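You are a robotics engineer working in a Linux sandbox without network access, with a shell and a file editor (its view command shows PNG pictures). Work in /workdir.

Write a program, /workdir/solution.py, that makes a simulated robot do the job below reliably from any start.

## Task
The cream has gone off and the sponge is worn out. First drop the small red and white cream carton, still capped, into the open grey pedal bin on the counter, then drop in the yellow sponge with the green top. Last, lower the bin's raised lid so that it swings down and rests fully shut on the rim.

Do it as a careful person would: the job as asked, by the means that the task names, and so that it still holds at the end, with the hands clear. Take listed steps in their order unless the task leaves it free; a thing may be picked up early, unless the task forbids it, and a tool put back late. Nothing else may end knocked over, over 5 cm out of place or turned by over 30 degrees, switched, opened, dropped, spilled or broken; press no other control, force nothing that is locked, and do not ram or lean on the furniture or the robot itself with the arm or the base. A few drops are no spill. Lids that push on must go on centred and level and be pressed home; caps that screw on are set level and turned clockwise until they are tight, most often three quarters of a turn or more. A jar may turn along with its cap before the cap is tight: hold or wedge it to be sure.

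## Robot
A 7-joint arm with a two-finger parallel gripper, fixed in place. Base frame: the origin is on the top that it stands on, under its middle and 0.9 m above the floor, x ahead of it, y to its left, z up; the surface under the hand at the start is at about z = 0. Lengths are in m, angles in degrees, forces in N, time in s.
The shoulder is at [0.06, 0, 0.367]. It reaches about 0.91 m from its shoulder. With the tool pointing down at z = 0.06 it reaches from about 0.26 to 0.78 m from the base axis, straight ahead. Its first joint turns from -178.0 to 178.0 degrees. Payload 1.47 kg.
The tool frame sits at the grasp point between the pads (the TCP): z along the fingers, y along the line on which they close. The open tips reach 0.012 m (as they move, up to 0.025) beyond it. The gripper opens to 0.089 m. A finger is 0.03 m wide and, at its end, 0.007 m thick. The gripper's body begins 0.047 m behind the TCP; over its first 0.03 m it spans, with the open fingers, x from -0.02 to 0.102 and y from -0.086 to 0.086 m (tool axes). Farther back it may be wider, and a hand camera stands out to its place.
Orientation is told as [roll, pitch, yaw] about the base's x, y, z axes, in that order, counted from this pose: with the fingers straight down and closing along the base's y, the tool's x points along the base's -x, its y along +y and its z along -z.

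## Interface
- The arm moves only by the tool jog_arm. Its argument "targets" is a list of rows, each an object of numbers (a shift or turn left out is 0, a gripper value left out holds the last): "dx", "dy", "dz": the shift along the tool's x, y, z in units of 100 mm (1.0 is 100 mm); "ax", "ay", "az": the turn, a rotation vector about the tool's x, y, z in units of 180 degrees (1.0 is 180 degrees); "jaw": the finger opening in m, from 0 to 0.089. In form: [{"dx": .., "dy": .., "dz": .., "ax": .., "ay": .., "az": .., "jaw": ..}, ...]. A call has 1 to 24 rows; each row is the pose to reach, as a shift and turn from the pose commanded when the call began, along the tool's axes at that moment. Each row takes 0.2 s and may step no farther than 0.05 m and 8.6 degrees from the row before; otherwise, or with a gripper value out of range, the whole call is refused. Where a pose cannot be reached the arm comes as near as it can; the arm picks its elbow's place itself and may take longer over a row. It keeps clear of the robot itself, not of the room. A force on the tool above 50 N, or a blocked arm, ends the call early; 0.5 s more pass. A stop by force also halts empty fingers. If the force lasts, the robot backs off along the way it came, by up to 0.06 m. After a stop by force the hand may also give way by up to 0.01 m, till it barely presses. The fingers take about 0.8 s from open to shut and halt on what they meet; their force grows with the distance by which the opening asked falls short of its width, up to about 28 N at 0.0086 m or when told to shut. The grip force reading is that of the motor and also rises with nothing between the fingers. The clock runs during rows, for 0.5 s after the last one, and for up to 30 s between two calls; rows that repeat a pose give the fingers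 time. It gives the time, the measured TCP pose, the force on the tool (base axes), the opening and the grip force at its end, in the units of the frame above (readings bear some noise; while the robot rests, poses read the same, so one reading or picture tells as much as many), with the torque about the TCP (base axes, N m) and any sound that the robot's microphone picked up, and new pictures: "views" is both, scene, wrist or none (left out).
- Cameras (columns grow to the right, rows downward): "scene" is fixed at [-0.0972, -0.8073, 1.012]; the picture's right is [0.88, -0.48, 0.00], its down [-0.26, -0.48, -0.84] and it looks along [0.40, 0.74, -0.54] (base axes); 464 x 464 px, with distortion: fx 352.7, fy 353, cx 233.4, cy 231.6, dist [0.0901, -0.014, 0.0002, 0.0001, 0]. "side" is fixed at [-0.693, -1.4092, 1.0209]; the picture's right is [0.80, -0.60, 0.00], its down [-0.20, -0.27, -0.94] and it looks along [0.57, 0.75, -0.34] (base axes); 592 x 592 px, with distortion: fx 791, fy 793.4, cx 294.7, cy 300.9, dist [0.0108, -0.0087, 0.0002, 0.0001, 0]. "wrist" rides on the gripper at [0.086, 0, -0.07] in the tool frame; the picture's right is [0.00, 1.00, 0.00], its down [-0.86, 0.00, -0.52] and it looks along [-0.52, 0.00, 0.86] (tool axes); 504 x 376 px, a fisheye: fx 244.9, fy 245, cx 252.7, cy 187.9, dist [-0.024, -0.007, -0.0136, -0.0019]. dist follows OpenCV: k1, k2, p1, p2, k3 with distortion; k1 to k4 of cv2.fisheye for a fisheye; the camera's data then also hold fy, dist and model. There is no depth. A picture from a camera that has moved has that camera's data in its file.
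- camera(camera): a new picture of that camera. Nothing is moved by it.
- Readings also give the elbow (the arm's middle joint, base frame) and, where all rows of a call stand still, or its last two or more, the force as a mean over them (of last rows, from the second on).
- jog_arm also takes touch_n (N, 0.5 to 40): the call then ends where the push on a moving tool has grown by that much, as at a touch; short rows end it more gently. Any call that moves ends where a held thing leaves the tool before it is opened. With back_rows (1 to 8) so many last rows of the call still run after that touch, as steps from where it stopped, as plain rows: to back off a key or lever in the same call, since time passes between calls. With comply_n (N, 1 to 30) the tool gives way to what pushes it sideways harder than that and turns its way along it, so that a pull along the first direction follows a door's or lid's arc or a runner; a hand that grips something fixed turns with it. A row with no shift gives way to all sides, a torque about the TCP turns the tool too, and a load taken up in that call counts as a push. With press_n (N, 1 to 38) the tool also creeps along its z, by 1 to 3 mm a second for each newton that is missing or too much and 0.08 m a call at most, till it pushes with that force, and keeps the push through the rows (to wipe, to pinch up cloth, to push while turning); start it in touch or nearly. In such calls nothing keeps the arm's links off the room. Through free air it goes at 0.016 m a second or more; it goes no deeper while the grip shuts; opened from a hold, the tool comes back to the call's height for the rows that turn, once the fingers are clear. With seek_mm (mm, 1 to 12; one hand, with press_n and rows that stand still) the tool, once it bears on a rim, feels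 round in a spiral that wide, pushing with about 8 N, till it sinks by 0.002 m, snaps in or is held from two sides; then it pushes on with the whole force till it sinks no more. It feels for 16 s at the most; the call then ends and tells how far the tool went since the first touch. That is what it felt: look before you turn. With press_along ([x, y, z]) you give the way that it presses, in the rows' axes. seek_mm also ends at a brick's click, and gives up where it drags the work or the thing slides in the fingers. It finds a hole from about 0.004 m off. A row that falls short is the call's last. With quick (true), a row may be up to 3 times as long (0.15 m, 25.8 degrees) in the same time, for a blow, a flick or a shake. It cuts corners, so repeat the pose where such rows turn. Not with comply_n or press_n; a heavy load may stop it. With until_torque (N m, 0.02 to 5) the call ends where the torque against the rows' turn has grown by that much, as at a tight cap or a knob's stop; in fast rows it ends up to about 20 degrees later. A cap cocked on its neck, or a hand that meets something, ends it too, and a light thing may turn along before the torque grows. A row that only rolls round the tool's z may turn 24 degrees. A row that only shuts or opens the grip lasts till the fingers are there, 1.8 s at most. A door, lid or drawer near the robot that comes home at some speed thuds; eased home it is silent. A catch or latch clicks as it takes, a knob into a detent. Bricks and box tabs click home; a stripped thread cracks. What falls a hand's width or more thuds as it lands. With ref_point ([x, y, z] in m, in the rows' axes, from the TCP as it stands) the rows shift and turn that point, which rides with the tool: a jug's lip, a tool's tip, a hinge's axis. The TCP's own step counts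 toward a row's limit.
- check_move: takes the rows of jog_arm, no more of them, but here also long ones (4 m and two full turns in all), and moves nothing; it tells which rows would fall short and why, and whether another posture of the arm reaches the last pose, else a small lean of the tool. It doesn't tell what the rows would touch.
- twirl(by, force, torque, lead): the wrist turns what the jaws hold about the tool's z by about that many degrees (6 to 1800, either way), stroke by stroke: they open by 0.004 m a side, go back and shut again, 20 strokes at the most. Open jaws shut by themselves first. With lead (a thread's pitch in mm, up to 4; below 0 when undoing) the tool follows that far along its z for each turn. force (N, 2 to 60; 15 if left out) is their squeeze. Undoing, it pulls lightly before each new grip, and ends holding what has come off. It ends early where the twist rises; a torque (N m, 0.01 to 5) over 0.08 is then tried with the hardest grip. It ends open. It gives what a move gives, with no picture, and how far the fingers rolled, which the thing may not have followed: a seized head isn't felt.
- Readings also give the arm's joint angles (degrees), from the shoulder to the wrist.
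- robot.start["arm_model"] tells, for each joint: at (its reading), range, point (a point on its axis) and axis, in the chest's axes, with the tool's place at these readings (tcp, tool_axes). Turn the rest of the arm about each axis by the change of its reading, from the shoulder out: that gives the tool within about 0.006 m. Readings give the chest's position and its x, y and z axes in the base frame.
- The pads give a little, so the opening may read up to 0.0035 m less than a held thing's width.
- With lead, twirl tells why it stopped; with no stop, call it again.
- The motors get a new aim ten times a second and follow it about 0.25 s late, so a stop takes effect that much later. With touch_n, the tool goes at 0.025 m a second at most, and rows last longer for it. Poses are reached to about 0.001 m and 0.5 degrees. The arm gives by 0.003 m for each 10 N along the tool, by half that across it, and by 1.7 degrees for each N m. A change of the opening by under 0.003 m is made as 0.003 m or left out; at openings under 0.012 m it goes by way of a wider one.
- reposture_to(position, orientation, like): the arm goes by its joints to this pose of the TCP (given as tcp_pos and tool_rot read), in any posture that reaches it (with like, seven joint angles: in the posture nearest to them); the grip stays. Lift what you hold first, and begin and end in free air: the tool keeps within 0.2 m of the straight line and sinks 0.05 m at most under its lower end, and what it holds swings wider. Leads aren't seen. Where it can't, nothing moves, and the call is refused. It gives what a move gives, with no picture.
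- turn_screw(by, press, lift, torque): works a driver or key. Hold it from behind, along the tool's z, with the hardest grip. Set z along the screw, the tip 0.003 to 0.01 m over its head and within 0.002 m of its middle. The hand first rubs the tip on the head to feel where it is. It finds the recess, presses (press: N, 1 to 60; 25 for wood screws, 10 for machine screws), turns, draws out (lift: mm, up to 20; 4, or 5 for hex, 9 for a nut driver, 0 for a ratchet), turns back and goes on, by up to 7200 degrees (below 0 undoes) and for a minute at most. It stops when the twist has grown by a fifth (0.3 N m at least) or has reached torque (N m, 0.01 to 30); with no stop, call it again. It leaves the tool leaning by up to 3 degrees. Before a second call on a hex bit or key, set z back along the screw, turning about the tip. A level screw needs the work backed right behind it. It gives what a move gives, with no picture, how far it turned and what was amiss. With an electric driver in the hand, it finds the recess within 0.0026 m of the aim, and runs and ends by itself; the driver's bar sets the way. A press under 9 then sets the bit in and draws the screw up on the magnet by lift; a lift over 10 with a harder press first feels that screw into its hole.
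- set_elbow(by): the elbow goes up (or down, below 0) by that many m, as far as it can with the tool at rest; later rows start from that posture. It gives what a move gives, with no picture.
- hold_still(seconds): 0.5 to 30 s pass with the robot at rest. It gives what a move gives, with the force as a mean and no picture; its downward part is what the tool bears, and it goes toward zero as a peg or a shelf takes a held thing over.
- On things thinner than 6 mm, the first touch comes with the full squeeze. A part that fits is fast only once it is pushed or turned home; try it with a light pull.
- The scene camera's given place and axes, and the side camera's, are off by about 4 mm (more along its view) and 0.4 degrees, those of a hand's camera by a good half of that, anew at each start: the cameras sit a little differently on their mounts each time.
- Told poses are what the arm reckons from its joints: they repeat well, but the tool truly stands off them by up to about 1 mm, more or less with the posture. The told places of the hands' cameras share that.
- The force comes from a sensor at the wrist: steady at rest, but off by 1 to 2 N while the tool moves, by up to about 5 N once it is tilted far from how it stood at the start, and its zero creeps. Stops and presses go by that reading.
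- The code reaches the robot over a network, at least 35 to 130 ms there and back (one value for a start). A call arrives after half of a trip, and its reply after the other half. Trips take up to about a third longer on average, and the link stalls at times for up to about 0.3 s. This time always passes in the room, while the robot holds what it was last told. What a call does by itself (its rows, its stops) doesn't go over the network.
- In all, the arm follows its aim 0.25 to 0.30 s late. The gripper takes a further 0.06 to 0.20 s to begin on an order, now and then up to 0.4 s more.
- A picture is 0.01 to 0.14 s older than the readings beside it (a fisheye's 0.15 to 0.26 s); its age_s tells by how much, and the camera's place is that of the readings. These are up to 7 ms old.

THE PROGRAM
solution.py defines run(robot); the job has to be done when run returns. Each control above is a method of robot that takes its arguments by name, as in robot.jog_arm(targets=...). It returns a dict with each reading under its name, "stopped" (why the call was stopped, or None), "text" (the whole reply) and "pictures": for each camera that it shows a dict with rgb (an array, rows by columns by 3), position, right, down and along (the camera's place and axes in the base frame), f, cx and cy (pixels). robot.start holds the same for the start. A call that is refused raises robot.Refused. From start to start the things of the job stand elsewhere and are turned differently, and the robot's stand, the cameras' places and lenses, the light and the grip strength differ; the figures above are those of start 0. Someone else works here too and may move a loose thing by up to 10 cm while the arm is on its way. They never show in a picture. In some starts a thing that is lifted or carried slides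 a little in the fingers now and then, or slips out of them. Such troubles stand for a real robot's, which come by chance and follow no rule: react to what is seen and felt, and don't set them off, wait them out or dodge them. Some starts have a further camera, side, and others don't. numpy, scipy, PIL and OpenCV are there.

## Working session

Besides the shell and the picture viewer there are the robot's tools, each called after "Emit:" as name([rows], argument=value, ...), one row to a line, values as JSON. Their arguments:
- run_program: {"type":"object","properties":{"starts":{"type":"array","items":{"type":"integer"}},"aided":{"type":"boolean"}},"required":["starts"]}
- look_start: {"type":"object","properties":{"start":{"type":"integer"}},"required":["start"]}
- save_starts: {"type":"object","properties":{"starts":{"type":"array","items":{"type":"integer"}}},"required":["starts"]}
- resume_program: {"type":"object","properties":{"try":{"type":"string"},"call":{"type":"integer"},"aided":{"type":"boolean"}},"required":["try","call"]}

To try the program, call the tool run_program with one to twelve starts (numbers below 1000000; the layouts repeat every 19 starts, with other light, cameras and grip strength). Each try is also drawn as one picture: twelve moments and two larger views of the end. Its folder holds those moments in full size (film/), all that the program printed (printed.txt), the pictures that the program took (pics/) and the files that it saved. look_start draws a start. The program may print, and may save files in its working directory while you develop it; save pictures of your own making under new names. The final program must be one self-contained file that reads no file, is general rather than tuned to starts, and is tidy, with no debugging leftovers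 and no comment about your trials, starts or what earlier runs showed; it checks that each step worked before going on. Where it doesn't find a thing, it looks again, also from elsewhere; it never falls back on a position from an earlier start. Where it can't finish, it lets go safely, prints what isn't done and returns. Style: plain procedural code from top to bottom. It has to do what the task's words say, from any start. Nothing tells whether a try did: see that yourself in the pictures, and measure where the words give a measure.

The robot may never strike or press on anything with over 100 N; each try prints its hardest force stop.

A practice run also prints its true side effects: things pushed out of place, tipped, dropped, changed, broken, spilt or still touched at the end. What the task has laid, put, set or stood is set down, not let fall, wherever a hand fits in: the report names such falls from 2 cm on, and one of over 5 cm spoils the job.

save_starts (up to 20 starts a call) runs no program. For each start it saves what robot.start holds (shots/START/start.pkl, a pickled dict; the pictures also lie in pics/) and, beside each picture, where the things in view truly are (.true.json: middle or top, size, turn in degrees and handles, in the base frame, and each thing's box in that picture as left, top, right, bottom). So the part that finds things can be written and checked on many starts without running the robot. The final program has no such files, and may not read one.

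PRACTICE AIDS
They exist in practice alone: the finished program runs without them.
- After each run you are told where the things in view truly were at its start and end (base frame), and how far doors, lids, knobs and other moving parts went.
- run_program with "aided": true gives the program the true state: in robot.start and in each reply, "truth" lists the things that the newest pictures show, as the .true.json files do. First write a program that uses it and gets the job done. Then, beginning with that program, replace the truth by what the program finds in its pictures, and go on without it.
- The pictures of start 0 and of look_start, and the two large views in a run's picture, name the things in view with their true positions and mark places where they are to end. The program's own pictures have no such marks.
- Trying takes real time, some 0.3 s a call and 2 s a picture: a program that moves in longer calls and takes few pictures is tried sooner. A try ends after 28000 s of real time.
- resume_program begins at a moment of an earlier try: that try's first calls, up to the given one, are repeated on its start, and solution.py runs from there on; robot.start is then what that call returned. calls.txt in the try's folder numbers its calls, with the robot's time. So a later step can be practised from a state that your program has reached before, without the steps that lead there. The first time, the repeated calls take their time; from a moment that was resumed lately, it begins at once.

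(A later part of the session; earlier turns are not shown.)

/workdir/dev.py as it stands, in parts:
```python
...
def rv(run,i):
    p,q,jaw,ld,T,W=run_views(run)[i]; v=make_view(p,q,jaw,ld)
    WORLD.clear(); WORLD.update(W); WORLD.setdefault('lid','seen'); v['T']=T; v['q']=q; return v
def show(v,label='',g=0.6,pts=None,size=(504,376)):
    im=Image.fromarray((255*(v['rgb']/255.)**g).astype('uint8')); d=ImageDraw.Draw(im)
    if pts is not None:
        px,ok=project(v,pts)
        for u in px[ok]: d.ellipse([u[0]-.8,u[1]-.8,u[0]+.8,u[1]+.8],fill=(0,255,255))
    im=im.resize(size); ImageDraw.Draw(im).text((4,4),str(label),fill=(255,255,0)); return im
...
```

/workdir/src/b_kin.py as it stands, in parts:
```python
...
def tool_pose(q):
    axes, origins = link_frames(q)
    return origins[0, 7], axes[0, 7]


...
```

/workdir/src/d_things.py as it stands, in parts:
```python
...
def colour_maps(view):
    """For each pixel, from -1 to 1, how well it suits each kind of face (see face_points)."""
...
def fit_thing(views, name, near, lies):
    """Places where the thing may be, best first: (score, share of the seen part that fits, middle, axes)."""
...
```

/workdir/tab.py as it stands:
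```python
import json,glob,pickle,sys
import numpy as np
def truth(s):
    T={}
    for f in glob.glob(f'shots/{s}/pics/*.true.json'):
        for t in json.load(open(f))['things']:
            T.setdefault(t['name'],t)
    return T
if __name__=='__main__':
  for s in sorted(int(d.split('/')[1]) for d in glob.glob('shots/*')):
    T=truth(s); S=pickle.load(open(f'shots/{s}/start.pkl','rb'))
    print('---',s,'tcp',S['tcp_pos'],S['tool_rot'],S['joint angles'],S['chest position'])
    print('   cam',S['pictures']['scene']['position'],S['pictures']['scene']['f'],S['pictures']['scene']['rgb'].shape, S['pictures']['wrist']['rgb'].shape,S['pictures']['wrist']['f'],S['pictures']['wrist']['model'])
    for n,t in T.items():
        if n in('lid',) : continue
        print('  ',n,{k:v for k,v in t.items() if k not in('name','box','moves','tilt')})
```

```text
29 jog t70/157 [ 0.068 -0.584  0.032] F [0 0 0] gap 0.0889/0 rows 4 drift 0 cl 0.013 
30 jog t74/177 [ 0.069 -0.587  0.038] F [ 0  2 10] gap 0.0229/25 rows 3 drift 1 cl 0.016 
31 jog t76/190 [ 0.068 -0.582  0.097] F [0 0 0] gap 0.0055/16 rows 5 drift 0 cl 0.015 
32 rep t81/224 [-0.024 -0.611  0.318] F [0 0 0] gap 0.0055/16 dev 11 cl 0.037 
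33 rep t82/233 [-0.04  -0.68   0.653] F [ 0 -1  0] gap 0.0055/17 dev 2 cl 0.046 
34 rep t84/243 [ 0.15  -0.658  0.632] F [0 0 0] gap 0.0053/17 dev 2 cl 0.033 
35 rep t86/258 [ 0.249 -0.504  0.427] F [0 0 0] gap 0.0053/16 dev 13 cl 0.060 
36 cam wrist pic 9 94.0
37 cam scene pic 10 94.0
   # bin [ 0.254 -0.504  3.134  1.641] [0.65 0.41] err [ 4. -4.] -0.4
38 jog t92/300 [ 0.249 -0.504  0.32 ] F [0 0 1] gap 0.0053/16 rows 6 drift 1 cl 0.025 
39 jog t94/310 [ 0.249 -0.504  0.32 ] F [0 0 1] gap 0.0889/0 rows 3 drift 0 cl 0.025 
40 jog t95/312 [ 0.248 -0.503  0.427] F [0 0 0] gap 0.0884/0 rows 4 drift 1 cl 0.058 
41 cam wrist pic 11 94.0
42 jog t98/317 [ 0.25  -0.503  0.427] F [0 0 0] gap 0.0000/21 rows 3 drift 0 cl 0.059 
43 cam scene pic 12 94.0
44 rep t100/323 [ 0.395 -0.337  0.593] F [0 0 0] gap 0.0000/21 dev 5 cl 0.096 
45 cam wrist pic 13 94.0
   # bin [ 0.253 -0.502  3.131  1.641] [0.79 0.88] err [ 3. -2.] -0.6
   # costs [np.float64(-0.24114564008957573), np.float64(0.738352919596317)]  
46 jog t108/343 [ 0.394 -0.337  0.593] F [0 0 0] gap 0.0000/20 rows 3 drift 0 cl 0.096 
47 rep t110/347 [ 0.166 -0.501  0.729] F [0 0 0] gap 0.0000/21 dev 1 cl 0.096 
48 rep t112/350 [ 0.004 -0.487  0.66 ] F [0 0 0] gap 0.0000/21 dev 10 cl 0.078 
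49 cam wrist pic 14 94.0
50 cam scene pic 15 94.0
   # bin [ 0.246 -0.499  3.142  1.641] [0.45 0.35] err [-4.  1.] 0.0
51 jog t116/361 [ 0.04  -0.499  0.6  ] F [0 0 1] gap 0.0000/21 rows 4 drift 4 cl 0.030 
52 jog t122/373 [ 0.225 -0.502  0.594] F [0 0 0] gap 0.0000/21 rows 24 drift 27 cl 0.055 
53 jog t124/378 [ 0.041 -0.5    0.601] F [0 0 0] gap 0.0000/20 rows 10 drift 8 cl 0.030  heard: thud
54 jog t126/381 [ 0.003 -0.487  0.66 ] F [0 0 0] gap 0.0000/21 rows 3 drift 7 cl 0.079 
55 cam scene pic 16 -0.0
56 rep t128/388 [ 0.34  -0.356  0.656] F [0 0 0] gap 0.0000/21 dev 3 cl 0.098 
57 cam wrist pic 17 -0.0
   # bin [ 0.247 -0.499  3.14   0.   ] [0.77 0.87] err [-3.  1.] -0.1
The carton and the sponge are in the bin and its lid is shut.

start 35: the program ran to its end; ended at 120 s after 52 calls; force stops 0; side effects: none; picture: runs/009_start35/film.png
truly, at the start (base frame, m): heavy cream carton middle [0.173, -0.344, 0.067], turned -176.0 degrees; pedal bin middle [0.194, -0.641, 0.173], turned -175.0 degrees; sponge middle [-0.014, -0.534, 0.016]; pedal bin lid middle [0.207, -0.788, 0.474], turned to 94.0 degrees (shut 0.0, open 94.0); lid middle [0.6, -0.296, 0.357], turned -82.0 degrees
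truly, at the end (base frame, m): heavy cream carton middle [0.203, -0.693, 0.086], turned 102.0 degrees; pedal bin middle [0.194, -0.641, 0.173], turned -175.0 degrees; sponge middle [0.191, -0.606, 0.07]; pedal bin lid middle [0.194, -0.64, 0.363], turned to -0.0 degrees (shut 0.0, open 94.0); nutmeg jar middle [0.612, -0.355, 0.312], turned -82.0 degrees; cinnamon jar middle [0.6, -0.296, 0.312], turned -82.0 degrees
truly, parts that move: pedal bin lid turns from 0 (shut) to 94 (open) degrees: 94 at the start, -0 to 94 on the way, -0 at the end; pedal turns from 0 (shut) to 6 (open) degrees: -0 at the start, -0 to -0 on the way, -0 at the end; dish cupboard drawer slides from 0 (shut) to 465 (open) mm: -0 at the start, -0 to -0 on the way, -0 at the end; slow cooker dial turns from 0 (shut) to 180 (open) degrees: 0 at the start, 0 to 0 on the way, 0 at the end; dial turns from 0 (shut) to 355 (open) degrees: 0 at the start, 0 to 0 on the way, 0 at the end
w 94 up [0. 0. 1.]'] 0.5 err [1. 0. 0.] yaw 
23 jog t63/164 [-0.016 -0.534  0.099] F [0 0 0] gap 0.0887/0 rows 2 drift 0 cl 0.027 
24 jog t66/167 [-0.013 -0.534  0.029] F [0 0 0] gap 0.0887/0 rows 4 drift 1 cl 0.025 
25 jog t69/178 [-0.013 -0.536  0.033] F [0 1 7] gap 0.0275/19 rows 3 drift 0 cl 0.031 
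26 jog t71/186 [-0.012 -0.531  0.095] F [0 0 0] gap 0.0267/17 rows 5 drift 1 cl 0.036 
27 rep t75/208 [-0.022 -0.7    0.53 ] F [0 0 0] gap 0.0255/18 dev 6 cl 0.048 
28 rep t77/222 [ 0.186 -0.639  0.419] F [0 0 0] gap 0.0255/18 dev 2 cl 0.043 
29 cam wrist pic 9 94.0
30 cam scene pic 10 94.0
   # bin [ 0.194 -0.643  4.782  1.641] [0.71 0.47] err [-0. -2.] -1.0
31 jog t83/258 [ 0.187 -0.638  0.325] F [0 0 0] gap 0.0255/19 rows 5 drift 3 cl 0.037 
32 jog t85/267 [ 0.187 -0.638  0.324] F [0 0 0] gap 0.0887/0 rows 3 drift 0 cl 0.032  heard: thud
33 jog t87/269 [ 0.186 -0.639  0.419] F [0 0 0] gap 0.0884/0 rows 4 drift 1 cl 0.044 
34 cam wrist pic 11 94.0
35 jog t89/275 [ 0.186 -0.639  0.419] F [0 0 0] gap 0.0000/17 rows 3 drift 0 cl 0.044 
36 cam scene pic 12 94.0
37 rep t92/283 [-0.006 -0.564  0.618] F [0 0 0] gap 0.0000/17 dev 2 cl 0.051 
38 cam wrist pic 13 94.0
   # bin [ 0.193 -0.644  4.804  1.641] [0.71 0.75] err [-1. -3.] 0.2
   # costs [np.float64(7.252063858969238), np.float64(2.2256668864591562)]  
39 jog t101/304 [-0.005 -0.565  0.618] F [0 0 0] gap 0.0887/0 rows 3 drift 0 cl 0.051 
40 rep t103/308 [ 0.201 -0.736  0.652] F [0 0 0] gap 0.0887/0 dev 2 cl 0.043 
41 cam wrist pic 14 94.0
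   # bin [ 0.195 -0.642  4.799  1.641] 0.65 err [ 1. -1.] -0.0
42 jog t104/312 [ 0.205 -0.75   0.641] F [0 0 0] gap 0.0887/0 rows 1 drift 0 cl 0.025 
43 jog t107/315 [ 0.207 -0.784  0.621] F [0 0 0] gap 0.0887/0 rows 3 drift 1 cl -0.002 
44 cam wrist pic 15 94.0
45 jog t108/322 [ 0.207 -0.784  0.62 ] F [-2  0  1] gap 0.0748/21 rows 3 drift 0 cl -0.010 
46 jog t113/333 [ 0.19  -0.57   0.532] F [0 0 0] gap 0.0499/0 rows 24 drift 51 cl 0.077 stopped in row 22: the held thing left the tool; the commanded pose is heard: thud
47 cam wrist pic 16 -0.0
48 jog t115/339 [ 0.19  -0.57   0.532] F [0 0 0] gap 0.0887/0 rows 3 drift 0 cl 0.077 
49 jog t117/341 [ 0.184 -0.514  0.553] F [ 0  0 -1] gap 0.0887/0 rows 4 drift 3 cl 0.050 
50 cam scene pic 17 -0.0
51 rep t120/347 [ 0.269 -0.404  0.586] F [0 0 0] gap 0.0887/0 dev 6 cl 0.076 
52 cam wrist pic 18 -0.0
   # bin [ 0.196 -0.646  4.815  0.   ] [0.76 0.82] err [ 2. -5.] 0.9
The carton and the sponge are in the bin and its lid is shut.

start 19: the program ran to its end; ended at 121 s after 53 calls; force stops 0; side effects: none; picture: runs/009_start19/film.png
truly, at the start (base frame, m): heavy cream carton middle [0.382, 0.088, 0.067], turned -10.0 degrees; pedal bin middle [0.471, -0.15, 0.173], turned 59.0 degrees; sponge middle [0.151, -0.247, 0.016]; pedal bin lid middle [0.344, -0.074, 0.474], turned to 94.0 degrees (shut 0.0, open 94.0); lid middle [0.528, 0.321, 0.357], turned -37.0 degrees; cinnamon jar middle [0.528, 0.321, 0.312], turned -37.0 degrees; nutmeg jar middle [0.578, 0.288, 0.312], turned -37.0 degrees
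truly, at the end (base frame, m): heavy cream carton middle [0.451, -0.095, 0.09], turned 0.0 degrees; pedal bin middle [0.471, -0.15, 0.173], turned 59.0 degrees; sponge middle [0.488, -0.207, 0.04]; pedal bin lid middle [0.472, -0.15, 0.363], turned to -0.0 degrees (shut 0.0, open 94.0); dial middle [0.636, 0.249, 0.31], turned to 0.0 degrees (shut 0.0, open 355.0); nutmeg jar middle [0.578, 0.288, 0.312], turned -37.0 degrees; cinnamon jar middle [0.528, 0.321, 0.312], turned -37.0 degrees
truly, parts that move: pedal bin lid turns from 0 (shut) to 94 (open) degrees: 94 at the start, -0 to 94 on the way, -0 at the end; dial turns from 0 (shut) to 355 (open) degrees: 0 at the start, 0 to 0 on the way, 0 at the end; dish cupboard drawer slides from 0 (shut) to 465 (open) mm: -0 at the start, -0 to -0 on the way, -0 at the end; pedal turns from 0 (shut) to 6 (open) degrees: -0 at the start, -0 to -0 on the way, -0 at the end
0.15  -0.247  0.016] yaw 125 up [0. 0. 1.]', '4.96 0.97 [ 0.15  -0.246  0.016] yaw 124 up [0. 0. 1.]'] 0.5 err [-1.  0.  0.] yaw 
25 jog t63/162 [ 0.155 -0.257  0.099] F [0 0 0] gap 0.0888/0 rows 2 drift 3 cl 0.075 
26 jog t68/167 [ 0.149 -0.247  0.029] F [0 0 0] gap 0.0888/0 rows 4 drift 27 cl 0.047 
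27 jog t71/188 [ 0.15  -0.248  0.032] F [ 0  0 10] gap 0.0232/26 rows 3 drift 0 cl 0.049 
28 jog t72/198 [ 0.149 -0.246  0.098] F [ 0  0 -1] gap 0.0224/24 rows 5 drift 22 cl 0.070 
29 rep t76/217 [ 0.204 -0.189  0.138] F [ 1  0 -1] gap 0.0224/23 dev 11 cl 0.037 
30 rep t78/231 [ 0.314 -0.33   0.474] F [0 0 0] gap 0.0224/24 dev 10 cl 0.094 
31 rep t79/240 [ 0.471 -0.156  0.424] F [ 0  0 -1] gap 0.0224/24 dev 4 cl 0.056 
32 cam wrist pic 9 94.0
33 cam scene pic 10 94.0
   # bin [ 0.47  -0.151  2.585  1.641] [0.62 0.47] err [-1. -1.] -0.9
34 jog t84/275 [ 0.47  -0.156  0.353] F [0 0 0] gap 0.0224/23 rows 4 drift 1 cl 0.031 
35 jog t86/284 [ 0.47  -0.156  0.353] F [0 0 0] gap 0.0888/0 rows 3 drift 0 cl 0.031 
36 jog t87/287 [ 0.472 -0.156  0.424] F [ 0  0 -1] gap 0.0888/0 rows 3 drift 0 cl 0.054 
37 cam wrist pic 11 94.0
38 jog t89/292 [ 0.472 -0.155  0.425] F [ 0  1 -1] gap 0.0000/21 rows 3 drift 0 cl 0.056 
39 cam scene pic 12 94.0
40 rep t92/298 [ 0.367 -0.32   0.629] F [ 0  1 -1] gap 0.0000/22 dev 2 cl 0.115 
41 cam wrist pic 13 94.0
   # bin [ 0.474 -0.154  2.613  1.641] [0.77 0.84] err [ 3. -4.] 0.7
   # costs [np.float64(0.06901773806418007), np.float64(2.449892530682334)]  
42 jog t101/320 [ 0.368 -0.32   0.628] F [ 0  1 -1] gap 0.0000/21 rows 3 drift 0 cl 0.114 
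43 rep t103/324 [ 0.37  -0.157  0.686] F [0 1 0] gap 0.0000/21 dev 10 cl 0.062 
44 rep t104/326 [ 0.302 -0.01   0.669] F [ 0 -1  0] gap 0.0000/21 dev 11 cl 0.061 
45 cam wrist pic 14 94.0
46 cam scene pic 15 94.0
   # bin [ 0.468 -0.15   2.574  1.641] [0.5  0.39] err [-3. -0.] -1.5
47 jog t109/337 [ 0.302 -0.031  0.601] F [0 0 0] gap 0.0000/21 rows 4 drift 1 cl 0.031 
48 jog t114/349 [ 0.459 -0.123  0.598] F [0 0 0] gap 0.0000/21 rows 24 drift 176 cl 0.066 
49 jog t117/354 [ 0.301 -0.032  0.602] F [0 0 0] gap 0.0000/21 rows 10 drift 351 cl 0.032  heard: thud
50 jog t118/356 [ 0.302 -0.01   0.669] F [0 0 0] gap 0.0000/21 rows 3 drift 3 cl 0.061 
51 cam scene pic 16 -0.0
52 rep t121/363 [0.48  0.015 0.633] F [0 0 0] gap 0.0000/21 dev 11 cl 0.063 
53 cam wrist pic 17 -0.0
   # bin [ 0.477 -0.149  2.601  0.   ] [0.68 0.75] err [6. 1.] 0.0
The carton and the sponge are in the bin and its lid is shut.

start 20: the program ran to its end; ended at 117 s after 54 calls; force stops 0; side effects: none; picture: runs/009_start20/film.png
truly, at the start (base frame, m): heavy cream carton middle [0.15, -0.182, 0.067], turned 168.0 degrees; pedal bin middle [0.266, -0.522, 0.173], turned 90.0 degrees; sponge middle [0.029, -0.59, 0.016]; pedal bin lid middle [0.118, -0.521, 0.474], turned to 94.0 degrees (shut 0.0, open 94.0); lid middle [0.6, -0.246, 0.357], turned -82.0 degrees; cinnamon jar middle [0.6, -0.246, 0.312], turned -82.0 degrees
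truly, at the end (base frame, m): heavy cream carton middle [0.247, -0.576, 0.088], turned 155.0 degrees; pedal bin middle [0.266, -0.522, 0.173], turned 90.0 degrees; sponge middle [0.317, -0.496, 0.04]; pedal bin lid middle [0.267, -0.522, 0.363], turned to -0.0 degrees (shut 0.0, open 94.0); lid middle [0.612, -0.305, 0.357], turned -82.0 degrees; lid middle [0.6, -0.246, 0.357], turned -82.0 degrees; nutmeg jar middle [0.612, -0.305, 0.312], turned -82.0 degrees; dial middle [0.626, -0.374, 0.31], turned to 0.0 degrees (shut 0.0, open 355.0); cinnamon jar middle [0.6, -0.246, 0.312], turned -82.0 degrees
truly, parts that move: pedal bin lid turns from 0 (shut) to 94 (open) degrees: 94 at the start, -0 to 94 on the way, -0 at the end; dial turns from 0 (shut) to 355 (open) degrees: 0 at the start, 0 to 0 on the way, 0 at the end; dish cupboard drawer slides from 0 (shut) to 465 (open) mm: -0 at the start, -0 to -0 on the way, -0 at the end; pedal turns from 0 (shut) to 6 (open) degrees: -0 at the start, -0 to -0 on the way, -0 at the end; slow cooker dial turns from 0 (shut) to 180 (open) degrees: 0 at the start, 0 to 0 on the way, 0 at the end
027 -0.588  0.098] F [0 1 0] gap 0.0888/0 rows 2 drift 2 cl 0.032 
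25 jog t60/163 [ 0.027 -0.589  0.028] F [0 0 0] gap 0.0888/0 rows 4 drift 1 cl 0.033 
26 jog t63/174 [ 0.027 -0.59   0.032] F [0 0 6] gap 0.0259/21 rows 3 drift 0 cl 0.052 
27 jog t64/181 [ 0.028 -0.587  0.094] F [0 0 0] gap 0.0247/21 rows 5 drift 4 cl 0.043 
28 rep t67/196 [-0.054 -0.59   0.396] F [0 0 0] gap 0.0247/21 dev 6 cl 0.032 
29 rep t69/208 [-0.025 -0.56   0.782] F [0 0 0] gap 0.0247/20 dev 3 cl 0.103 
30 rep t70/214 [ 0.221 -0.542  0.724] F [ 1  0 -1] gap 0.0245/21 dev 3 cl 0.101 
31 rep t71/222 [ 0.274 -0.517  0.414] F [0 0 0] gap 0.0245/21 dev 9 cl 0.054 
32 cam wrist pic 9 94.0
33 cam scene pic 10 94.0
   # bin [ 0.263 -0.522  3.133  1.641] [0.76 0.55] err [-3. -0.] -0.5
34 jog t76/250 [ 0.274 -0.517  0.345] F [0 0 0] gap 0.0245/20 rows 4 drift 3 cl 0.029 
35 jog t78/257 [ 0.274 -0.517  0.345] F [0 0 0] gap 0.0888/0 rows 3 drift 0 cl 0.026  heard: thud
36 jog t79/259 [ 0.274 -0.517  0.414] F [0 1 0] gap 0.0888/0 rows 3 drift 2 cl 0.053 
37 cam wrist pic 11 94.0
38 jog t81/264 [ 0.274 -0.517  0.415] F [0 0 0] gap 0.0000/18 rows 3 drift 0 cl 0.054 
39 cam scene pic 12 94.0
40 rep t84/270 [ 0.402 -0.396  0.624] F [ 0  0 -1] gap 0.0000/17 dev 7 cl 0.102 
41 cam wrist pic 13 94.0
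   # bin [ 0.266 -0.526  3.127  1.641] [0.77 0.84] err [-0. -4.] -0.8
   # costs [np.float64(-0.26240255127766554), np.float64(0.9170095215379632)]  
42 jog t93/292 [ 0.402 -0.395  0.624] F [1 0 0] gap 0.0000/18 rows 3 drift 0 cl 0.102 
43 rep t95/296 [ 0.16  -0.423  0.658] F [0 0 0] gap 0.0000/18 dev 6 cl 0.048 
44 rep t97/300 [ 0.033 -0.466  0.658] F [0 0 0] gap 0.0000/18 dev 3 cl 0.048 
45 cam wrist pic 14 94.0
46 cam scene pic 15 94.0
   # bin [ 0.262 -0.522  3.126  1.641] [0.71 0.45] err [-4. -0.] -0.9
47 jog t103/312 [ 0.052 -0.499  0.598] F [ 0  0 -1] gap 0.0000/18 rows 4 drift 1 cl 0.034 
48 jog t108/325 [ 0.235 -0.501  0.596] F [0 0 0] gap 0.0000/17 rows 24 drift 7 cl 0.040 
49 jog t111/329 [ 0.053 -0.498  0.6  ] F [0 0 0] gap 0.0000/18 rows 10 drift 2 cl 0.033  heard: thud
50 jog t112/332 [ 0.033 -0.466  0.658] F [ 0  0 -1] gap 0.0000/17 rows 3 drift 1 cl 0.048 
51 cam scene pic 16 -0.0
52 rep t115/339 [ 0.125 -0.469  0.673] F [0 0 0] gap 0.0000/17 dev 7 cl 0.027 
53 rep t117/343 [ 0.341 -0.379  0.63 ] F [0 0 0] gap 0.0000/17 dev 7 cl 0.074 
54 cam wrist pic 17 -0.0
   # bin [ 0.266 -0.525  3.132  0.   ] [0.8  0.94] err [-0. -3.] -0.6
The carton and the sponge are in the bin and its lid is shut.

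start 24: the program ran to its end; ended at 114 s after 54 calls; force stops 0; side effects: none; picture: runs/009_start24/film.png
truly, at the start (base frame, m): heavy cream carton middle [0.032, 0.339, 0.067], turned -2.0 degrees; pedal bin middle [0.335, 0.668, 0.173], turned -134.0 degrees; sponge middle [0.303, 0.167, 0.016]; pedal bin lid middle [0.442, 0.565, 0.474], turned to 94.0 degrees (shut 0.0, open 94.0)
truly, at the end (base frame, m): heavy cream carton middle [0.352, 0.678, 0.091], turned -144.0 degrees; pedal bin middle [0.335, 0.668, 0.173], turned -134.0 degrees; sponge middle [0.329, 0.604, 0.04]; pedal bin lid middle [0.334, 0.668, 0.363], turned to -0.0 degrees (shut 0.0, open 94.0)
truly, parts that move: pedal bin lid turns from 0 (shut) to 94 (open) degrees: 94 at the start, -0 to 94 on the way, -0 at the end; slow cooker dial turns from 0 (shut) to 180 (open) degrees: 0 at the start, 0 to 0 on the way, 0 at the end; pedal turns from 0 (shut) to 6 (open) degrees: -0 at the start, -0 to -0 on the way, -0 at the end; kitchen scale tare button slides from 0 (shut) to 2 (open) mm: -0 at the start, -0 to -0 on the way, -0 at the end
24 cam wrist pic 8 94.0
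   # sponge ['5.17 0.99 [0.307 0.171 0.016] yaw 12 up [0. 0. 1.]', '5.17 0.99 [0.306 0.171 0.016] yaw 14 up [0. 0. 1.]'] 0.5 err [4. 4. 0.] yaw 
25 jog t61/145 [0.309 0.172 0.098] F [0 0 1] gap 0.0888/0 rows 2 drift 0 cl 0.062 
26 jog t64/153 [0.305 0.171 0.029] F [0 0 0] gap 0.0888/0 rows 4 drift 1 cl 0.061 
27 jog t67/166 [0.307 0.171 0.032] F [ 0 -1  9] gap 0.0235/25 rows 3 drift 0 cl 0.065 
28 jog t69/176 [0.305 0.171 0.095] F [0 0 0] gap 0.0227/23 rows 5 drift 2 cl 0.060 
29 rep t72/195 [0.062 0.525 0.22 ] F [0 1 0] gap 0.0227/23 dev 2 cl 0.053 
30 rep t73/204 [0.148 0.59  0.405] F [0 0 0] gap 0.0227/23 dev 6 cl 0.029 
31 rep t75/213 [0.322 0.662 0.427] F [0 0 1] gap 0.0224/23 dev 1 cl 0.067 
32 cam wrist pic 9 94.0
33 cam scene pic 10 94.0
   # bin [0.338 0.671 5.513 1.641] [0.83 0.57] err [3. 3.] -0.1
34 jog t79/243 [0.322 0.662 0.354] F [1 0 0] gap 0.0224/23 rows 4 drift 1 cl 0.029 
35 jog t81/251 [0.322 0.662 0.354] F [0 0 0] gap 0.0888/0 rows 3 drift 0 cl 0.029  heard: thud
36 jog t82/255 [0.321 0.662 0.426] F [0 0 0] gap 0.0888/0 rows 3 drift 1 cl 0.068 
37 cam wrist pic 11 94.0
38 jog t85/260 [0.322 0.662 0.427] F [1 1 0] gap 0.0000/22 rows 3 drift 0 cl 0.067 
39 cam scene pic 12 94.0
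40 rep t87/267 [0.187 0.613 0.545] F [1 1 0] gap 0.0000/22 dev 2 cl 0.053 
41 cam wrist pic 13 94.0
   # bin [0.339 0.67  5.523 1.641] [0.84 0.89] err [4. 2.] 0.5
   # costs [np.float64(-0.12761777045329936), np.float64(99.0)]  
42 jog t94/281 [0.188 0.613 0.545] F [1 0 0] gap 0.0000/23 rows 3 drift 0 cl 0.054 
43 rep t95/284 [0.276 0.572 0.564] F [1 0 0] gap 0.0000/23 dev 2 cl 0.053 
44 rep t97/287 [0.373 0.514 0.692] F [0 1 0] gap 0.0000/22 dev 4 cl 0.056 
45 rep t98/288 [0.459 0.473 0.655] F [1 1 0] gap 0.0000/23 dev 8 cl 0.056 
46 cam wrist pic 14 94.0
47 cam scene pic 15 94.0
   # bin [0.339 0.67  5.51  1.641] [0.67 0.6 ] err [4. 2.] -0.3
48 jog t102/299 [0.48  0.512 0.601] F [0 0 0] gap 0.0000/23 rows 4 drift 7 cl 0.033 
49 jog t108/309 [0.349 0.638 0.595] F [0 1 0] gap 0.0000/23 rows 24 drift 4 cl 0.060 
50 jog t110/314 [0.48  0.512 0.6  ] F [0 0 0] gap 0.0000/23 rows 10 drift 1 cl 0.032  heard: thud
51 jog t112/316 [0.459 0.472 0.654] F [0 0 0] gap 0.0000/23 rows 3 drift 0 cl 0.057 
52 cam scene pic 16 -0.0
53 rep t114/324 [0.339 0.524 0.703] F [1 1 0] gap 0.0000/23 dev 1 cl 0.051 
54 cam wrist pic 17 -0.0
   # bin [0.333 0.671 5.505 0.   ] [0.74 0.8 ] err [-2.  3.] -0.6
The carton and the sponge are in the bin and its lid is shut.

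start 27: the program ran to its end; ended at 118 s after 54 calls; force stops 0; side effects: none; picture: runs/009_start27/film.png
truly, at the start (base frame, m): heavy cream carton middle [0.431, 0.062, 0.067], turned 83.0 degrees; pedal bin middle [0.542, -0.191, 0.173], turned -50.0 degrees; sponge middle [0.317, -0.252, 0.016]; pedal bin lid middle [0.655, -0.096, 0.474], turned to 94.0 degrees (shut 0.0, open 94.0); lid middle [0.563, 0.285, 0.357], turned -37.0 degrees; lid middle [0.613, 0.252, 0.357], turned -37.0 degrees; cinnamon jar middle [0.563, 0.285, 0.312], turned -37.0 degrees
truly, at the end (base frame, m): heavy cream carton middle [0.545, -0.188, 0.091], turned -10.0 degrees; pedal bin middle [0.542, -0.191, 0.173], turned -50.0 degrees; sponge middle [0.5, -0.254, 0.057]; pedal bin lid middle [0.541, -0.192, 0.363], turned to -0.0 degrees (shut 0.0, open 94.0); lid middle [0.613, 0.252, 0.357], turned -37.0 degrees; lid middle [0.563, 0.285, 0.357], turned -37.0 degrees
truly, parts that move: pedal bin lid turns from 0 (shut) to 94 (open) degrees: 94 at the start, -0 to 94 on the way, -0 at the end; dial turns from 0 (shut) to 355 (open) degrees: 0 at the start, 0 to 0 on the way, 0 at the end; pedal turns from 0 (shut) to 6 (open) degrees: -0 at the start, -0 to -0 on the way, -0 at the end; dish cupboard drawer slides from 0 (shut) to 465 (open) mm: -0 at the start, -0 to -0 on the way, -0 at the end; kitchen scale tare button slides from 0 (shut) to 2 (open) mm: -0 at the start, -0 to -0 on the way, -0 at the end
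nge ['5.15 1.00 [ 0.315 -0.249  0.016] yaw 137 up [0. 0. 1.]', '5.15 1.00 [ 0.315 -0.248  0.016] yaw 137 up [0. 0. 1.]'] 0.5 err [-2.  3.  0.] yaw 
26 jog t63/160 [ 0.316 -0.25   0.098] F [0 0 0] gap 0.0884/0 rows 2 drift 3 cl 0.029 
27 jog t66/164 [ 0.314 -0.249  0.029] F [0 0 0] gap 0.0884/0 rows 4 drift 8 cl 0.031 
28 jog t69/179 [ 0.315 -0.25   0.032] F [-1  0  8] gap 0.0235/26 rows 3 drift 0 cl 0.033 
29 jog t70/188 [ 0.313 -0.247  0.096] F [0 0 0] gap 0.0228/25 rows 5 drift 2 cl 0.038 
30 rep t74/204 [ 0.307 -0.32   0.23 ] F [0 0 0] gap 0.0228/24 dev 4 cl 0.081 
31 rep t75/211 [ 0.409 -0.32   0.431] F [1 1 0] gap 0.0228/24 dev 6 cl 0.053 
32 rep t77/222 [ 0.539 -0.189  0.413] F [0 0 0] gap 0.0228/24 dev 7 cl 0.062 
33 cam wrist pic 9 94.0
34 cam scene pic 10 94.0
   # bin [ 0.543 -0.186  0.728  1.641] [0.63 0.41] err [1. 5.] 1.7
35 jog t83/258 [ 0.54  -0.187  0.318] F [0 1 0] gap 0.0228/25 rows 5 drift 6 cl 0.034 
36 jog t85/271 [ 0.54  -0.188  0.318] F [0 0 0] gap 0.0884/0 rows 3 drift 0 cl 0.032  heard: thud, thud
37 jog t87/274 [ 0.539 -0.189  0.413] F [0 0 0] gap 0.0884/0 rows 4 drift 1 cl 0.040 
38 cam wrist pic 11 94.0
39 jog t89/279 [ 0.539 -0.189  0.413] F [0 0 0] gap 0.0000/22 rows 3 drift 0 cl 0.061 
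40 cam scene pic 12 94.0
41 rep t91/287 [ 0.402 -0.291  0.637] F [1 1 0] gap 0.0000/23 dev 0 cl 0.070 
42 cam wrist pic 13 94.0
   # bin [ 0.541 -0.196  0.697  1.641] [0.67 0.79] err [-1. -5.] -0.1
   # costs [np.float64(0.11018962400787347), np.float64(1.46787309966138)]  
43 jog t100/308 [ 0.402 -0.291  0.637] F [1 1 0] gap 0.0000/23 rows 3 drift 0 cl 0.070 
44 rep t102/313 [ 0.59  -0.126  0.736] F [2 2 0] gap 0.0000/23 dev 6 cl 0.092 
45 rep t103/315 [0.625 0.042 0.6  ] F [ 2  2 -1] gap 0.0000/23 dev 3 cl 0.056 
46 cam wrist pic 14 94.0
47 cam scene pic 15 94.0
   # bin [ 0.537 -0.183  0.68   1.641] [0.5  0.32] err [-5.  8.] -1.0
48 jog t108/325 [ 0.654 -0.006  0.557] F [2 2 0] gap 0.0000/23 rows 4 drift 0 cl 0.029 
49 jog t112/335 [ 0.539 -0.101  0.563] F [1 2 0] gap 0.0000/22 rows 18 drift 1 cl 0.038 
50 jog t114/340 [ 0.656 -0.004  0.559] F [1 2 0] gap 0.0000/23 rows 7 drift 0 cl 0.032  heard: thud
51 jog t115/342 [0.624 0.043 0.6  ] F [2 2 0] gap 0.0000/22 rows 3 drift 0 cl 0.058 
52 cam scene pic 16 -0.0
53 rep t118/349 [ 0.445 -0.023  0.627] F [1 1 0] gap 0.0000/23 dev 2 cl 0.056 
54 cam wrist pic 17 -0.0
   # bin [ 0.539 -0.193  0.697  0.   ] [0.76 0.93] err [-3. -2.] -0.1
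The carton and the sponge are in the bin and its lid is shut.

start 29: the program ran to its end; ended at 118 s after 51 calls; force stops 0; side effects: none; picture: runs/009_start29/film.png
truly, at the start (base frame, m): heavy cream carton middle [0.351, -0.301, 0.067], turned -3.0 degrees; pedal bin middle [0.218, -0.61, 0.173], turned -100.0 degrees; sponge middle [0.002, -0.522, 0.016]; pedal bin lid middle [0.364, -0.635, 0.474], turned to 94.0 degrees (shut 0.0, open 94.0); lid middle [0.6, -0.246, 0.357], turned -82.0 degrees; cinnamon jar middle [0.6, -0.246, 0.312], turned -82.0 degrees; lid middle [0.612, -0.305, 0.357], turned -82.0 degrees
truly, at the end (base frame, m): heavy cream carton middle [0.231, -0.667, 0.089], turned 97.0 degrees; pedal bin middle [0.218, -0.61, 0.173], turned -100.0 degrees; sponge middle [0.174, -0.574, 0.04]; pedal bin lid middle [0.217, -0.61, 0.363], turned to -0.0 degrees (shut 0.0, open 94.0); lid middle [0.612, -0.305, 0.357], turned -82.0 degrees; lid middle [0.6, -0.246, 0.357], turned -82.0 degrees; dial middle [0.626, -0.374, 0.31], turned to 0.0 degrees (shut 0.0, open 355.0)
truly, parts that move: pedal bin lid turns from 0 (shut) to 94 (open) degrees: 94 at the start, -0 to 94 on the way, -0 at the end; dial turns from 0 (shut) to 355 (open) degrees: 0 at the start, 0 to 0 on the way, 0 at the end; pedal turns from 0 (shut) to 6 (open) degrees: -0 at the start, -0 to -0 on the way, -0 at the end; dish cupboard drawer slides from 0 (shut) to 465 (open) mm: -0 at the start, -0 to -0 on the way, -0 at the end
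ponge ['5.17 0.99 [ 0.001 -0.522  0.016] yaw 18 up [0. 0. 1.]', '5.17 0.99 [ 0.    -0.522  0.016] yaw 18 up [0. 0. 1.]'] 0.5 err [-1. -0.  0.] yaw 
23 jog t60/162 [-0.002 -0.524  0.098] F [0 0 0] gap 0.0888/0 rows 2 drift 1 cl 0.032 
24 jog t63/165 [ 0.001 -0.522  0.029] F [0 0 0] gap 0.0888/0 rows 4 drift 1 cl 0.013 
25 jog t65/177 [ 0.001 -0.524  0.033] F [0 0 8] gap 0.0275/19 rows 3 drift 0 cl 0.024 
26 jog t67/186 [ 0.002 -0.52   0.095] F [0 0 0] gap 0.0269/16 rows 5 drift 3 cl 0.031 
27 rep t70/202 [-0.019 -0.576  0.186] F [0 0 0] gap 0.0256/18 dev 3 cl 0.031 
28 rep t71/213 [-0.062 -0.637  0.44 ] F [0 0 0] gap 0.0256/18 dev 1 cl 0.091 
29 rep t72/221 [ 0.213 -0.608  0.411] F [ 0  0 -1] gap 0.0256/18 dev 1 cl 0.048 
30 cam wrist pic 9 94.0
31 cam scene pic 10 94.0
   # bin [ 0.221 -0.611  6.122  1.641] [0.77 0.55] err [ 3. -1.] 0.8
32 jog t78/255 [ 0.213 -0.608  0.326] F [0 0 0] gap 0.0256/18 rows 5 drift 2 cl 0.030 
33 jog t80/264 [ 0.213 -0.608  0.326] F [0 0 0] gap 0.0883/0 rows 3 drift 0 cl 0.030  heard: thud
34 jog t82/266 [ 0.213 -0.609  0.41 ] F [0 0 0] gap 0.0883/0 rows 3 drift 2 cl 0.049 
35 cam wrist pic 11 94.0
36 jog t85/272 [ 0.213 -0.608  0.411] F [0 0 0] gap 0.0000/17 rows 3 drift 0 cl 0.048 
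37 cam scene pic 12 94.0
38 rep t87/279 [ 0.128 -0.495  0.661] F [1 0 0] gap 0.0000/17 dev 5 cl 0.092 
39 cam wrist pic 13 94.0
   # bin [ 0.215 -0.608  6.102  1.641] [0.84 0.96] err [-3.  2.] -0.4
   # costs [np.float64(0.22678495214861472), np.float64(1.8664144595935181)]  
40 jog t95/299 [ 0.128 -0.496  0.66 ] F [0 0 0] gap 0.0000/17 rows 3 drift 0 cl 0.092 
41 rep t97/303 [ 0.319 -0.535  0.686] F [1 0 0] gap 0.0000/17 dev 8 cl 0.070 
42 rep t99/307 [ 0.44  -0.56   0.627] F [0 0 0] gap 0.0000/17 dev 2 cl 0.052 
43 cam wrist pic 14 94.0
44 cam scene pic 15 94.0
   # bin [ 0.221 -0.611  6.12   1.641] [0.5  0.31] err [ 3. -1.] 0.7
45 jog t105/320 [ 0.42  -0.616  0.592] F [0 0 0] gap 0.0000/17 rows 4 drift 1 cl 0.022 
46 jog t110/332 [ 0.245 -0.583  0.583] F [0 0 0] gap 0.0000/17 rows 24 drift 8 cl 0.050  heard: thud
47 jog t113/337 [ 0.418 -0.618  0.593] F [1 0 0] gap 0.0000/17 rows 10 drift 4 cl 0.021 
48 jog t114/339 [ 0.44  -0.56   0.627] F [1 0 0] gap 0.0000/17 rows 3 drift 1 cl 0.052 
49 cam scene pic 16 -0.0
50 rep t118/347 [ 0.322 -0.425  0.638] F [ 0 -1  1] gap 0.0000/17 dev 7 cl 0.093 
51 cam wrist pic 17 -0.0
   # bin [ 0.215 -0.607  6.121  0.   ] [0.77 0.91] err [-3.  3.] 0.7
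The carton and the sponge are in the bin and its lid is shut.

start 30: the program ran to its end; ended at 115 s after 53 calls; force stops 0; side effects: none; picture: runs/009_start30/film.png
truly, at the start (base frame, m): heavy cream carton middle [0.088, 0.506, 0.067], turned 137.0 degrees; pedal bin middle [0.398, 0.622, 0.173], turned -135.0 degrees; sponge middle [0.429, 0.374, 0.016]; pedal bin lid middle [0.502, 0.516, 0.474], turned to 94.0 degrees (shut 0.0, open 94.0)
truly, at the end (base frame, m): heavy cream carton middle [0.44, 0.66, 0.088], turned 143.0 degrees; pedal bin middle [0.398, 0.622, 0.173], turned -135.0 degrees; sponge middle [0.353, 0.67, 0.072]; pedal bin lid middle [0.397, 0.622, 0.363], turned to -0.0 degrees (shut 0.0, open 94.0)
truly, parts that move: pedal bin lid turns from 0 (shut) to 94 (open) degrees: 94 at the start, -0 to 94 on the way, -0 at the end; pedal turns from 0 (shut) to 6 (open) degrees: -0 at the start, -0 to -0 on the way, -0 at the end; dish cupboard drawer slides from 0 (shut) to 465 (open) mm: -0 at the start, -0 to -0 on the way, -0 at the end; kitchen scale tare button slides from 0 (shut) to 2 (open) mm: -0 at the start, -0 to -0 on the way, -0 at the end
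t pic 8 94.0
   # sponge ['5.22 0.99 [0.429 0.375 0.016] yaw 54 up [0. 0. 1.]', '4.63 0.91 [0.434 0.382 0.016] yaw 56 up [0. 0. 1.]'] 0.5 err [-0.  1.  0.] yaw 
24 jog t59/145 [0.425 0.372 0.099] F [0 0 0] gap 0.0888/0 rows 2 drift 0 cl 0.047 
25 jog t63/154 [0.43  0.376 0.029] F [0 0 0] gap 0.0888/0 rows 4 drift 0 cl 0.061 
26 jog t66/166 [0.432 0.377 0.032] F [0 0 7] gap 0.0236/25 rows 3 drift 0 cl 0.062 
27 jog t68/175 [0.428 0.374 0.095] F [0 0 0] gap 0.0232/24 rows 5 drift 0 cl 0.046 
28 rep t71/194 [0.253 0.273 0.148] F [0 0 0] gap 0.0232/24 dev 7 cl 0.028 
29 rep t73/204 [0.19  0.582 0.394] F [0 0 0] gap 0.0232/23 dev 3 cl 0.073 
30 reposture_to REFUSED it found no way there; nothing moved [ 46.  39.  38.  59. -44.  74.  46.]
31 rep t75/216 [0.388 0.626 0.421] F [0 0 0] gap 0.0232/24 dev 3 cl 0.070 
32 cam wrist pic 9 94.0
33 cam scene pic 10 94.0
   # bin [0.409 0.626 5.459 1.641] [0.83 0.53] err [11.  4.] -2.2
34 jog t79/242 [0.388 0.626 0.367] F [0 0 0] gap 0.0232/24 rows 3 drift 1 cl 0.034 
35 jog t81/251 [0.388 0.626 0.367] F [0 0 0] gap 0.0888/0 rows 3 drift 0 cl 0.034 
36 jog t82/254 [0.387 0.627 0.42 ] F [0 0 0] gap 0.0888/0 rows 2 drift 1 cl 0.070 
37 cam wrist pic 11 94.0
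38 jog t85/259 [0.387 0.627 0.421] F [0 0 0] gap 0.0000/21 rows 3 drift 0 cl 0.069 
39 cam scene pic 12 94.0
40 rep t87/266 [0.23  0.564 0.614] F [0 0 0] gap 0.0000/21 dev 5 cl 0.076 
41 cam wrist pic 13 94.0
   # bin [0.401 0.625 5.499 1.641] [0.83 0.93] err [3. 3.] 0.1
   # costs [np.float64(-0.17463062395030507), np.float64(99.0)]  
42 jog t93/280 [0.23  0.564 0.614] F [0 0 0] gap 0.0000/22 rows 3 drift 0 cl 0.077 
43 rep t96/284 [0.382 0.496 0.68 ] F [0 0 0] gap 0.0000/21 dev 8 cl 0.082 
44 rep t97/286 [0.525 0.419 0.655] F [0 0 0] gap 0.0000/21 dev 1 cl 0.064 
45 cam wrist pic 14 94.0
46 cam scene pic 15 94.0
   # bin [0.405 0.621 5.529 1.641] [0.49 0.38] err [ 7. -1.] 1.8
47 jog t102/298 [0.542 0.458 0.599] F [0 0 0] gap 0.0000/22 rows 4 drift 1 cl 0.039 
48 jog t108/308 [0.412 0.585 0.598] F [0 0 0] gap 0.0000/22 rows 24 drift 4 cl 0.050 
49 jog t110/313 [0.541 0.458 0.599] F [0 0 0] gap 0.0000/21 rows 10 drift 4 cl 0.037  heard: thud
50 jog t112/315 [0.525 0.419 0.654] F [0 0 0] gap 0.0000/21 rows 3 drift 1 cl 0.064 
51 cam scene pic 16 -0.0
52 rep t115/323 [0.314 0.498 0.635] F [0 0 0] gap 0.0000/22 dev 1 cl 0.076 
53 cam wrist pic 17 -0.0
   # bin [0.401 0.628 5.504 0.   ] [0.73 0.87] err [3. 6.] 0.4
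The carton and the sponge are in the bin and its lid is shut.

start 31: the program ran to its end; ended at 115 s after 51 calls; force stops 0; side effects: none; picture: runs/009_start31/film.png
truly, at the start (base frame, m): heavy cream carton middle [0.345, -0.323, 0.067], turned 90.0 degrees; pedal bin middle [0.224, -0.717, 0.173], turned 61.0 degrees; sponge middle [0.031, -0.406, 0.016]; pedal bin lid middle [0.095, -0.645, 0.474], turned to 94.0 degrees (shut 0.0, open 94.0)
truly, at the end (base frame, m): heavy cream carton middle [0.196, -0.765, 0.087], turned -20.0 degrees; pedal bin middle [0.224, -0.717, 0.173], turned 61.0 degrees; sponge middle [0.273, -0.764, 0.057]; pedal bin lid middle [0.225, -0.718, 0.363], turned to -0.0 degrees (shut 0.0, open 94.0)
truly, parts that move: pedal bin lid turns from 0 (shut) to 94 (open) degrees: 94 at the start, -0 to 94 on the way, -0 at the end; dial turns from 0 (shut) to 355 (open) degrees: 0 at the start, 0 to 0 on the way, 0 at the end; pedal turns from 0 (shut) to 6 (open) degrees: -0 at the start, -0 to -0 on the way, -0 at the end
4.0
   # sponge ['5.05 0.99 [ 0.034 -0.403  0.016] yaw 84 up [0. 0. 1.]', '3.40 0.67 [ 0.037 -0.403  0.016] yaw 133 up [0. 0. 1.]'] 0.5 err [3. 3. 0.] yaw 
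23 jog t60/162 [ 0.034 -0.402  0.098] F [0 0 0] gap 0.0887/0 rows 2 drift 1 cl 0.061 
24 jog t64/167 [ 0.034 -0.402  0.029] F [0 0 0] gap 0.0887/0 rows 4 drift 6 cl 0.052 
25 jog t67/183 [ 0.033 -0.404  0.032] F [-2  0  7] gap 0.0253/22 rows 3 drift 5 cl 0.054 
26 jog t68/193 [ 0.036 -0.402  0.095] F [0 0 0] gap 0.0236/23 rows 5 drift 4 cl 0.062 
27 rep t72/214 [ 0.147 -0.393  0.515] F [0 0 0] gap 0.0236/23 dev 15 cl 0.043 
28 rep t74/223 [ 0.265 -0.491  0.481] F [-1  0  0] gap 0.0236/22 dev 5 cl 0.056 
29 rep t76/235 [ 0.238 -0.708  0.427] F [0 0 0] gap 0.0236/23 dev 6 cl 0.033 
30 cam wrist pic 9 94.0
31 cam scene pic 10 94.0
   # bin [ 0.224 -0.72   2.62   1.641] [0.65 0.52] err [-0. -3.] -0.9
32 jog t80/258 [ 0.238 -0.708  0.375] F [0 0 0] gap 0.0236/23 rows 3 drift 3 cl 0.028 
33 jog t82/267 [ 0.238 -0.708  0.375] F [0 0 0] gap 0.0887/0 rows 3 drift 0 cl 0.028  heard: thud
34 jog t83/271 [ 0.238 -0.707  0.427] F [0 0 0] gap 0.0887/0 rows 2 drift 3 cl 0.033 
35 cam wrist pic 11 94.0
36 jog t85/277 [ 0.238 -0.708  0.427] F [0 0 0] gap 0.0000/23 rows 3 drift 0 cl 0.033 
37 cam scene pic 12 94.0
38 rep t87/284 [ 0.339 -0.546  0.63 ] F [0 0 0] gap 0.0000/22 dev 10 cl 0.046 
39 cam wrist pic 13 94.0
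   # bin [ 0.229 -0.714  2.626  1.641] [0.82 0.96] err [5. 3.] -0.6
   # costs [np.float64(-0.17649958530941134), np.float64(99.0)]  
40 jog t96/305 [ 0.339 -0.547  0.63 ] F [0 0 0] gap 0.0000/23 rows 3 drift 0 cl 0.046 
41 rep t98/309 [ 0.143 -0.549  0.635] F [0 0 0] gap 0.0000/23 dev 2 cl 0.034 
42 rep t99/311 [ 0.037 -0.556  0.658] F [0 0 0] gap 0.0000/23 dev 4 cl 0.069 
43 cam wrist pic 14 94.0
44 cam scene pic 15 94.0
   # bin [ 0.22  -0.719  2.619  1.641] [0.7 0.3] err [-4. -2.] -1.0
45 jog t104/322 [ 0.053 -0.591  0.599] F [0 0 0] gap 0.0000/23 rows 4 drift 2 cl 0.032 
46 jog t108/331 [ 0.204 -0.678  0.593] F [0 0 0] gap 0.0000/23 rows 18 drift 12 cl -0.006 
47 jog t110/336 [ 0.053 -0.592  0.599] F [0 0 0] gap 0.0000/22 rows 7 drift 7 cl 0.032  heard: thud
48 jog t111/338 [ 0.036 -0.556  0.657] F [ 0  0 -1] gap 0.0000/22 rows 3 drift 2 cl 0.062 
49 cam scene pic 16 -0.0
50 rep t115/346 [ 0.3   -0.511  0.622] F [0 0 0] gap 0.0000/22 dev 9 cl 0.055 
51 cam wrist pic 17 -0.0
   # bin [ 0.227 -0.718  2.616  0.   ] [0.9  0.97] err [ 3. -1.] -1.1
The carton and the sponge are in the bin and its lid is shut.
```

```bash
cd /workdir; export OMP_NUM_THREADS=1 OPENBLAS_NUM_THREADS=1; cat > t5.py <<'EOF'
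from dev import *
ims=[]
for run,idx in (('009_start25',(8,9)),('009_start9',(17,18)),('009_start28',(16,17)),('009_start22',(4,))):
    for i in idx:
        v=rv(run,i); R=tool_pose(v['q'])[1]; ims.append(show(v,f'{run} {i} toolz-row {R[2].round(2)}',0.7))
for r in fit_thing([v],'carton',np.array([.145,-.209]),(0,1)): print(np.round(r[:2],2),r[2],r[3][2].round())
m=colour_maps(v); ims.append(Image.fromarray(((m[...,:3]+1)*127).astype('uint8')))
W=Image.new('RGB',(504*4,376*2))
for k,im in enumerate(ims): W.paste(im,(504*(k//2),376*(k%2)))
W.resize((1612,602)).save('pics/m.png')
EOF
timeout 100 python3 t5.py; sed -n '/^[5-9] /p;/^1[0-9] /p' runs/009_start9/printed.txt | cut -c1-150
```

```text
5 rep t29/82 [ 0.469 -0.117  0.413] F [0 0 0] gap 0.0888/0 dev 11 cl 0.017 
6 cam wrist pic 3 -0.0
7 jog t31/87 [ 0.471 -0.117  0.394] F [0 0 0] gap 0.0888/0 rows 1 drift 1 cl 0.017 
8 jog t33/90 [ 0.476 -0.121  0.354] F [0 0 0] gap 0.0888/0 rows 3 drift 2 cl -0.002 
9 cam wrist pic 4 -0.0
10 jog t35/94 [ 0.478 -0.12   0.356] F [3 2 2] gap 0.0735/20 rows 3 drift 0 cl -0.009 
11 jog t40/102 [ 0.385 -0.027  0.564] F [0 0 0] gap 0.0501/0 rows 24 drift 4 cl 0.060 stopped in row 24: the held thing left the tool; the commanded p
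12 jog t47/112 [0.292 0.075 0.594] F [ 4 -4 -2] gap 0.0501/1 rows 9 drift 5 cl 0.018 
13 cam wrist pic 5 94.0
14 jog t49/118 [0.292 0.075 0.594] F [0 0 0] gap 0.0888/0 rows 3 drift 0 cl 0.017 
15 jog t51/120 [0.315 0.051 0.643] F [0 0 0] gap 0.0888/0 rows 4 drift 2 cl 0.051 
16 rep t53/124 [ 0.328 -0.096  0.672] F [0 0 0] gap 0.0888/0 dev 2 cl 0.053 
17 cam wrist pic 6 94.0
18 rep t59/135 [0.396 0.211 0.598] F [0 0 0] gap 0.0888/0 dev 20 cl 0.053 
19 rep t61/137 [0.264 0.302 0.46 ] F [0 0 0] gap 0.0888/0 dev 1 cl 0.038 Traceback (most recent call last):
  File "/workdir/t5.py", line 6, in <module>
    for r in fit_thing([v],'carton',np.array([.145,-.209]),(0,1)): print(np.round(r[:2],2),r[2],r[3][2].round())
             ~~~~~~~~~^^^^^^^^^^^^^^^^^^^^^^^^^^^^^^^^^^^^^^^^^^^
  File "<string>", line 608, in fit_thing
ValueError: operands could not be broadcast together with shapes (3,) (2,) 
```

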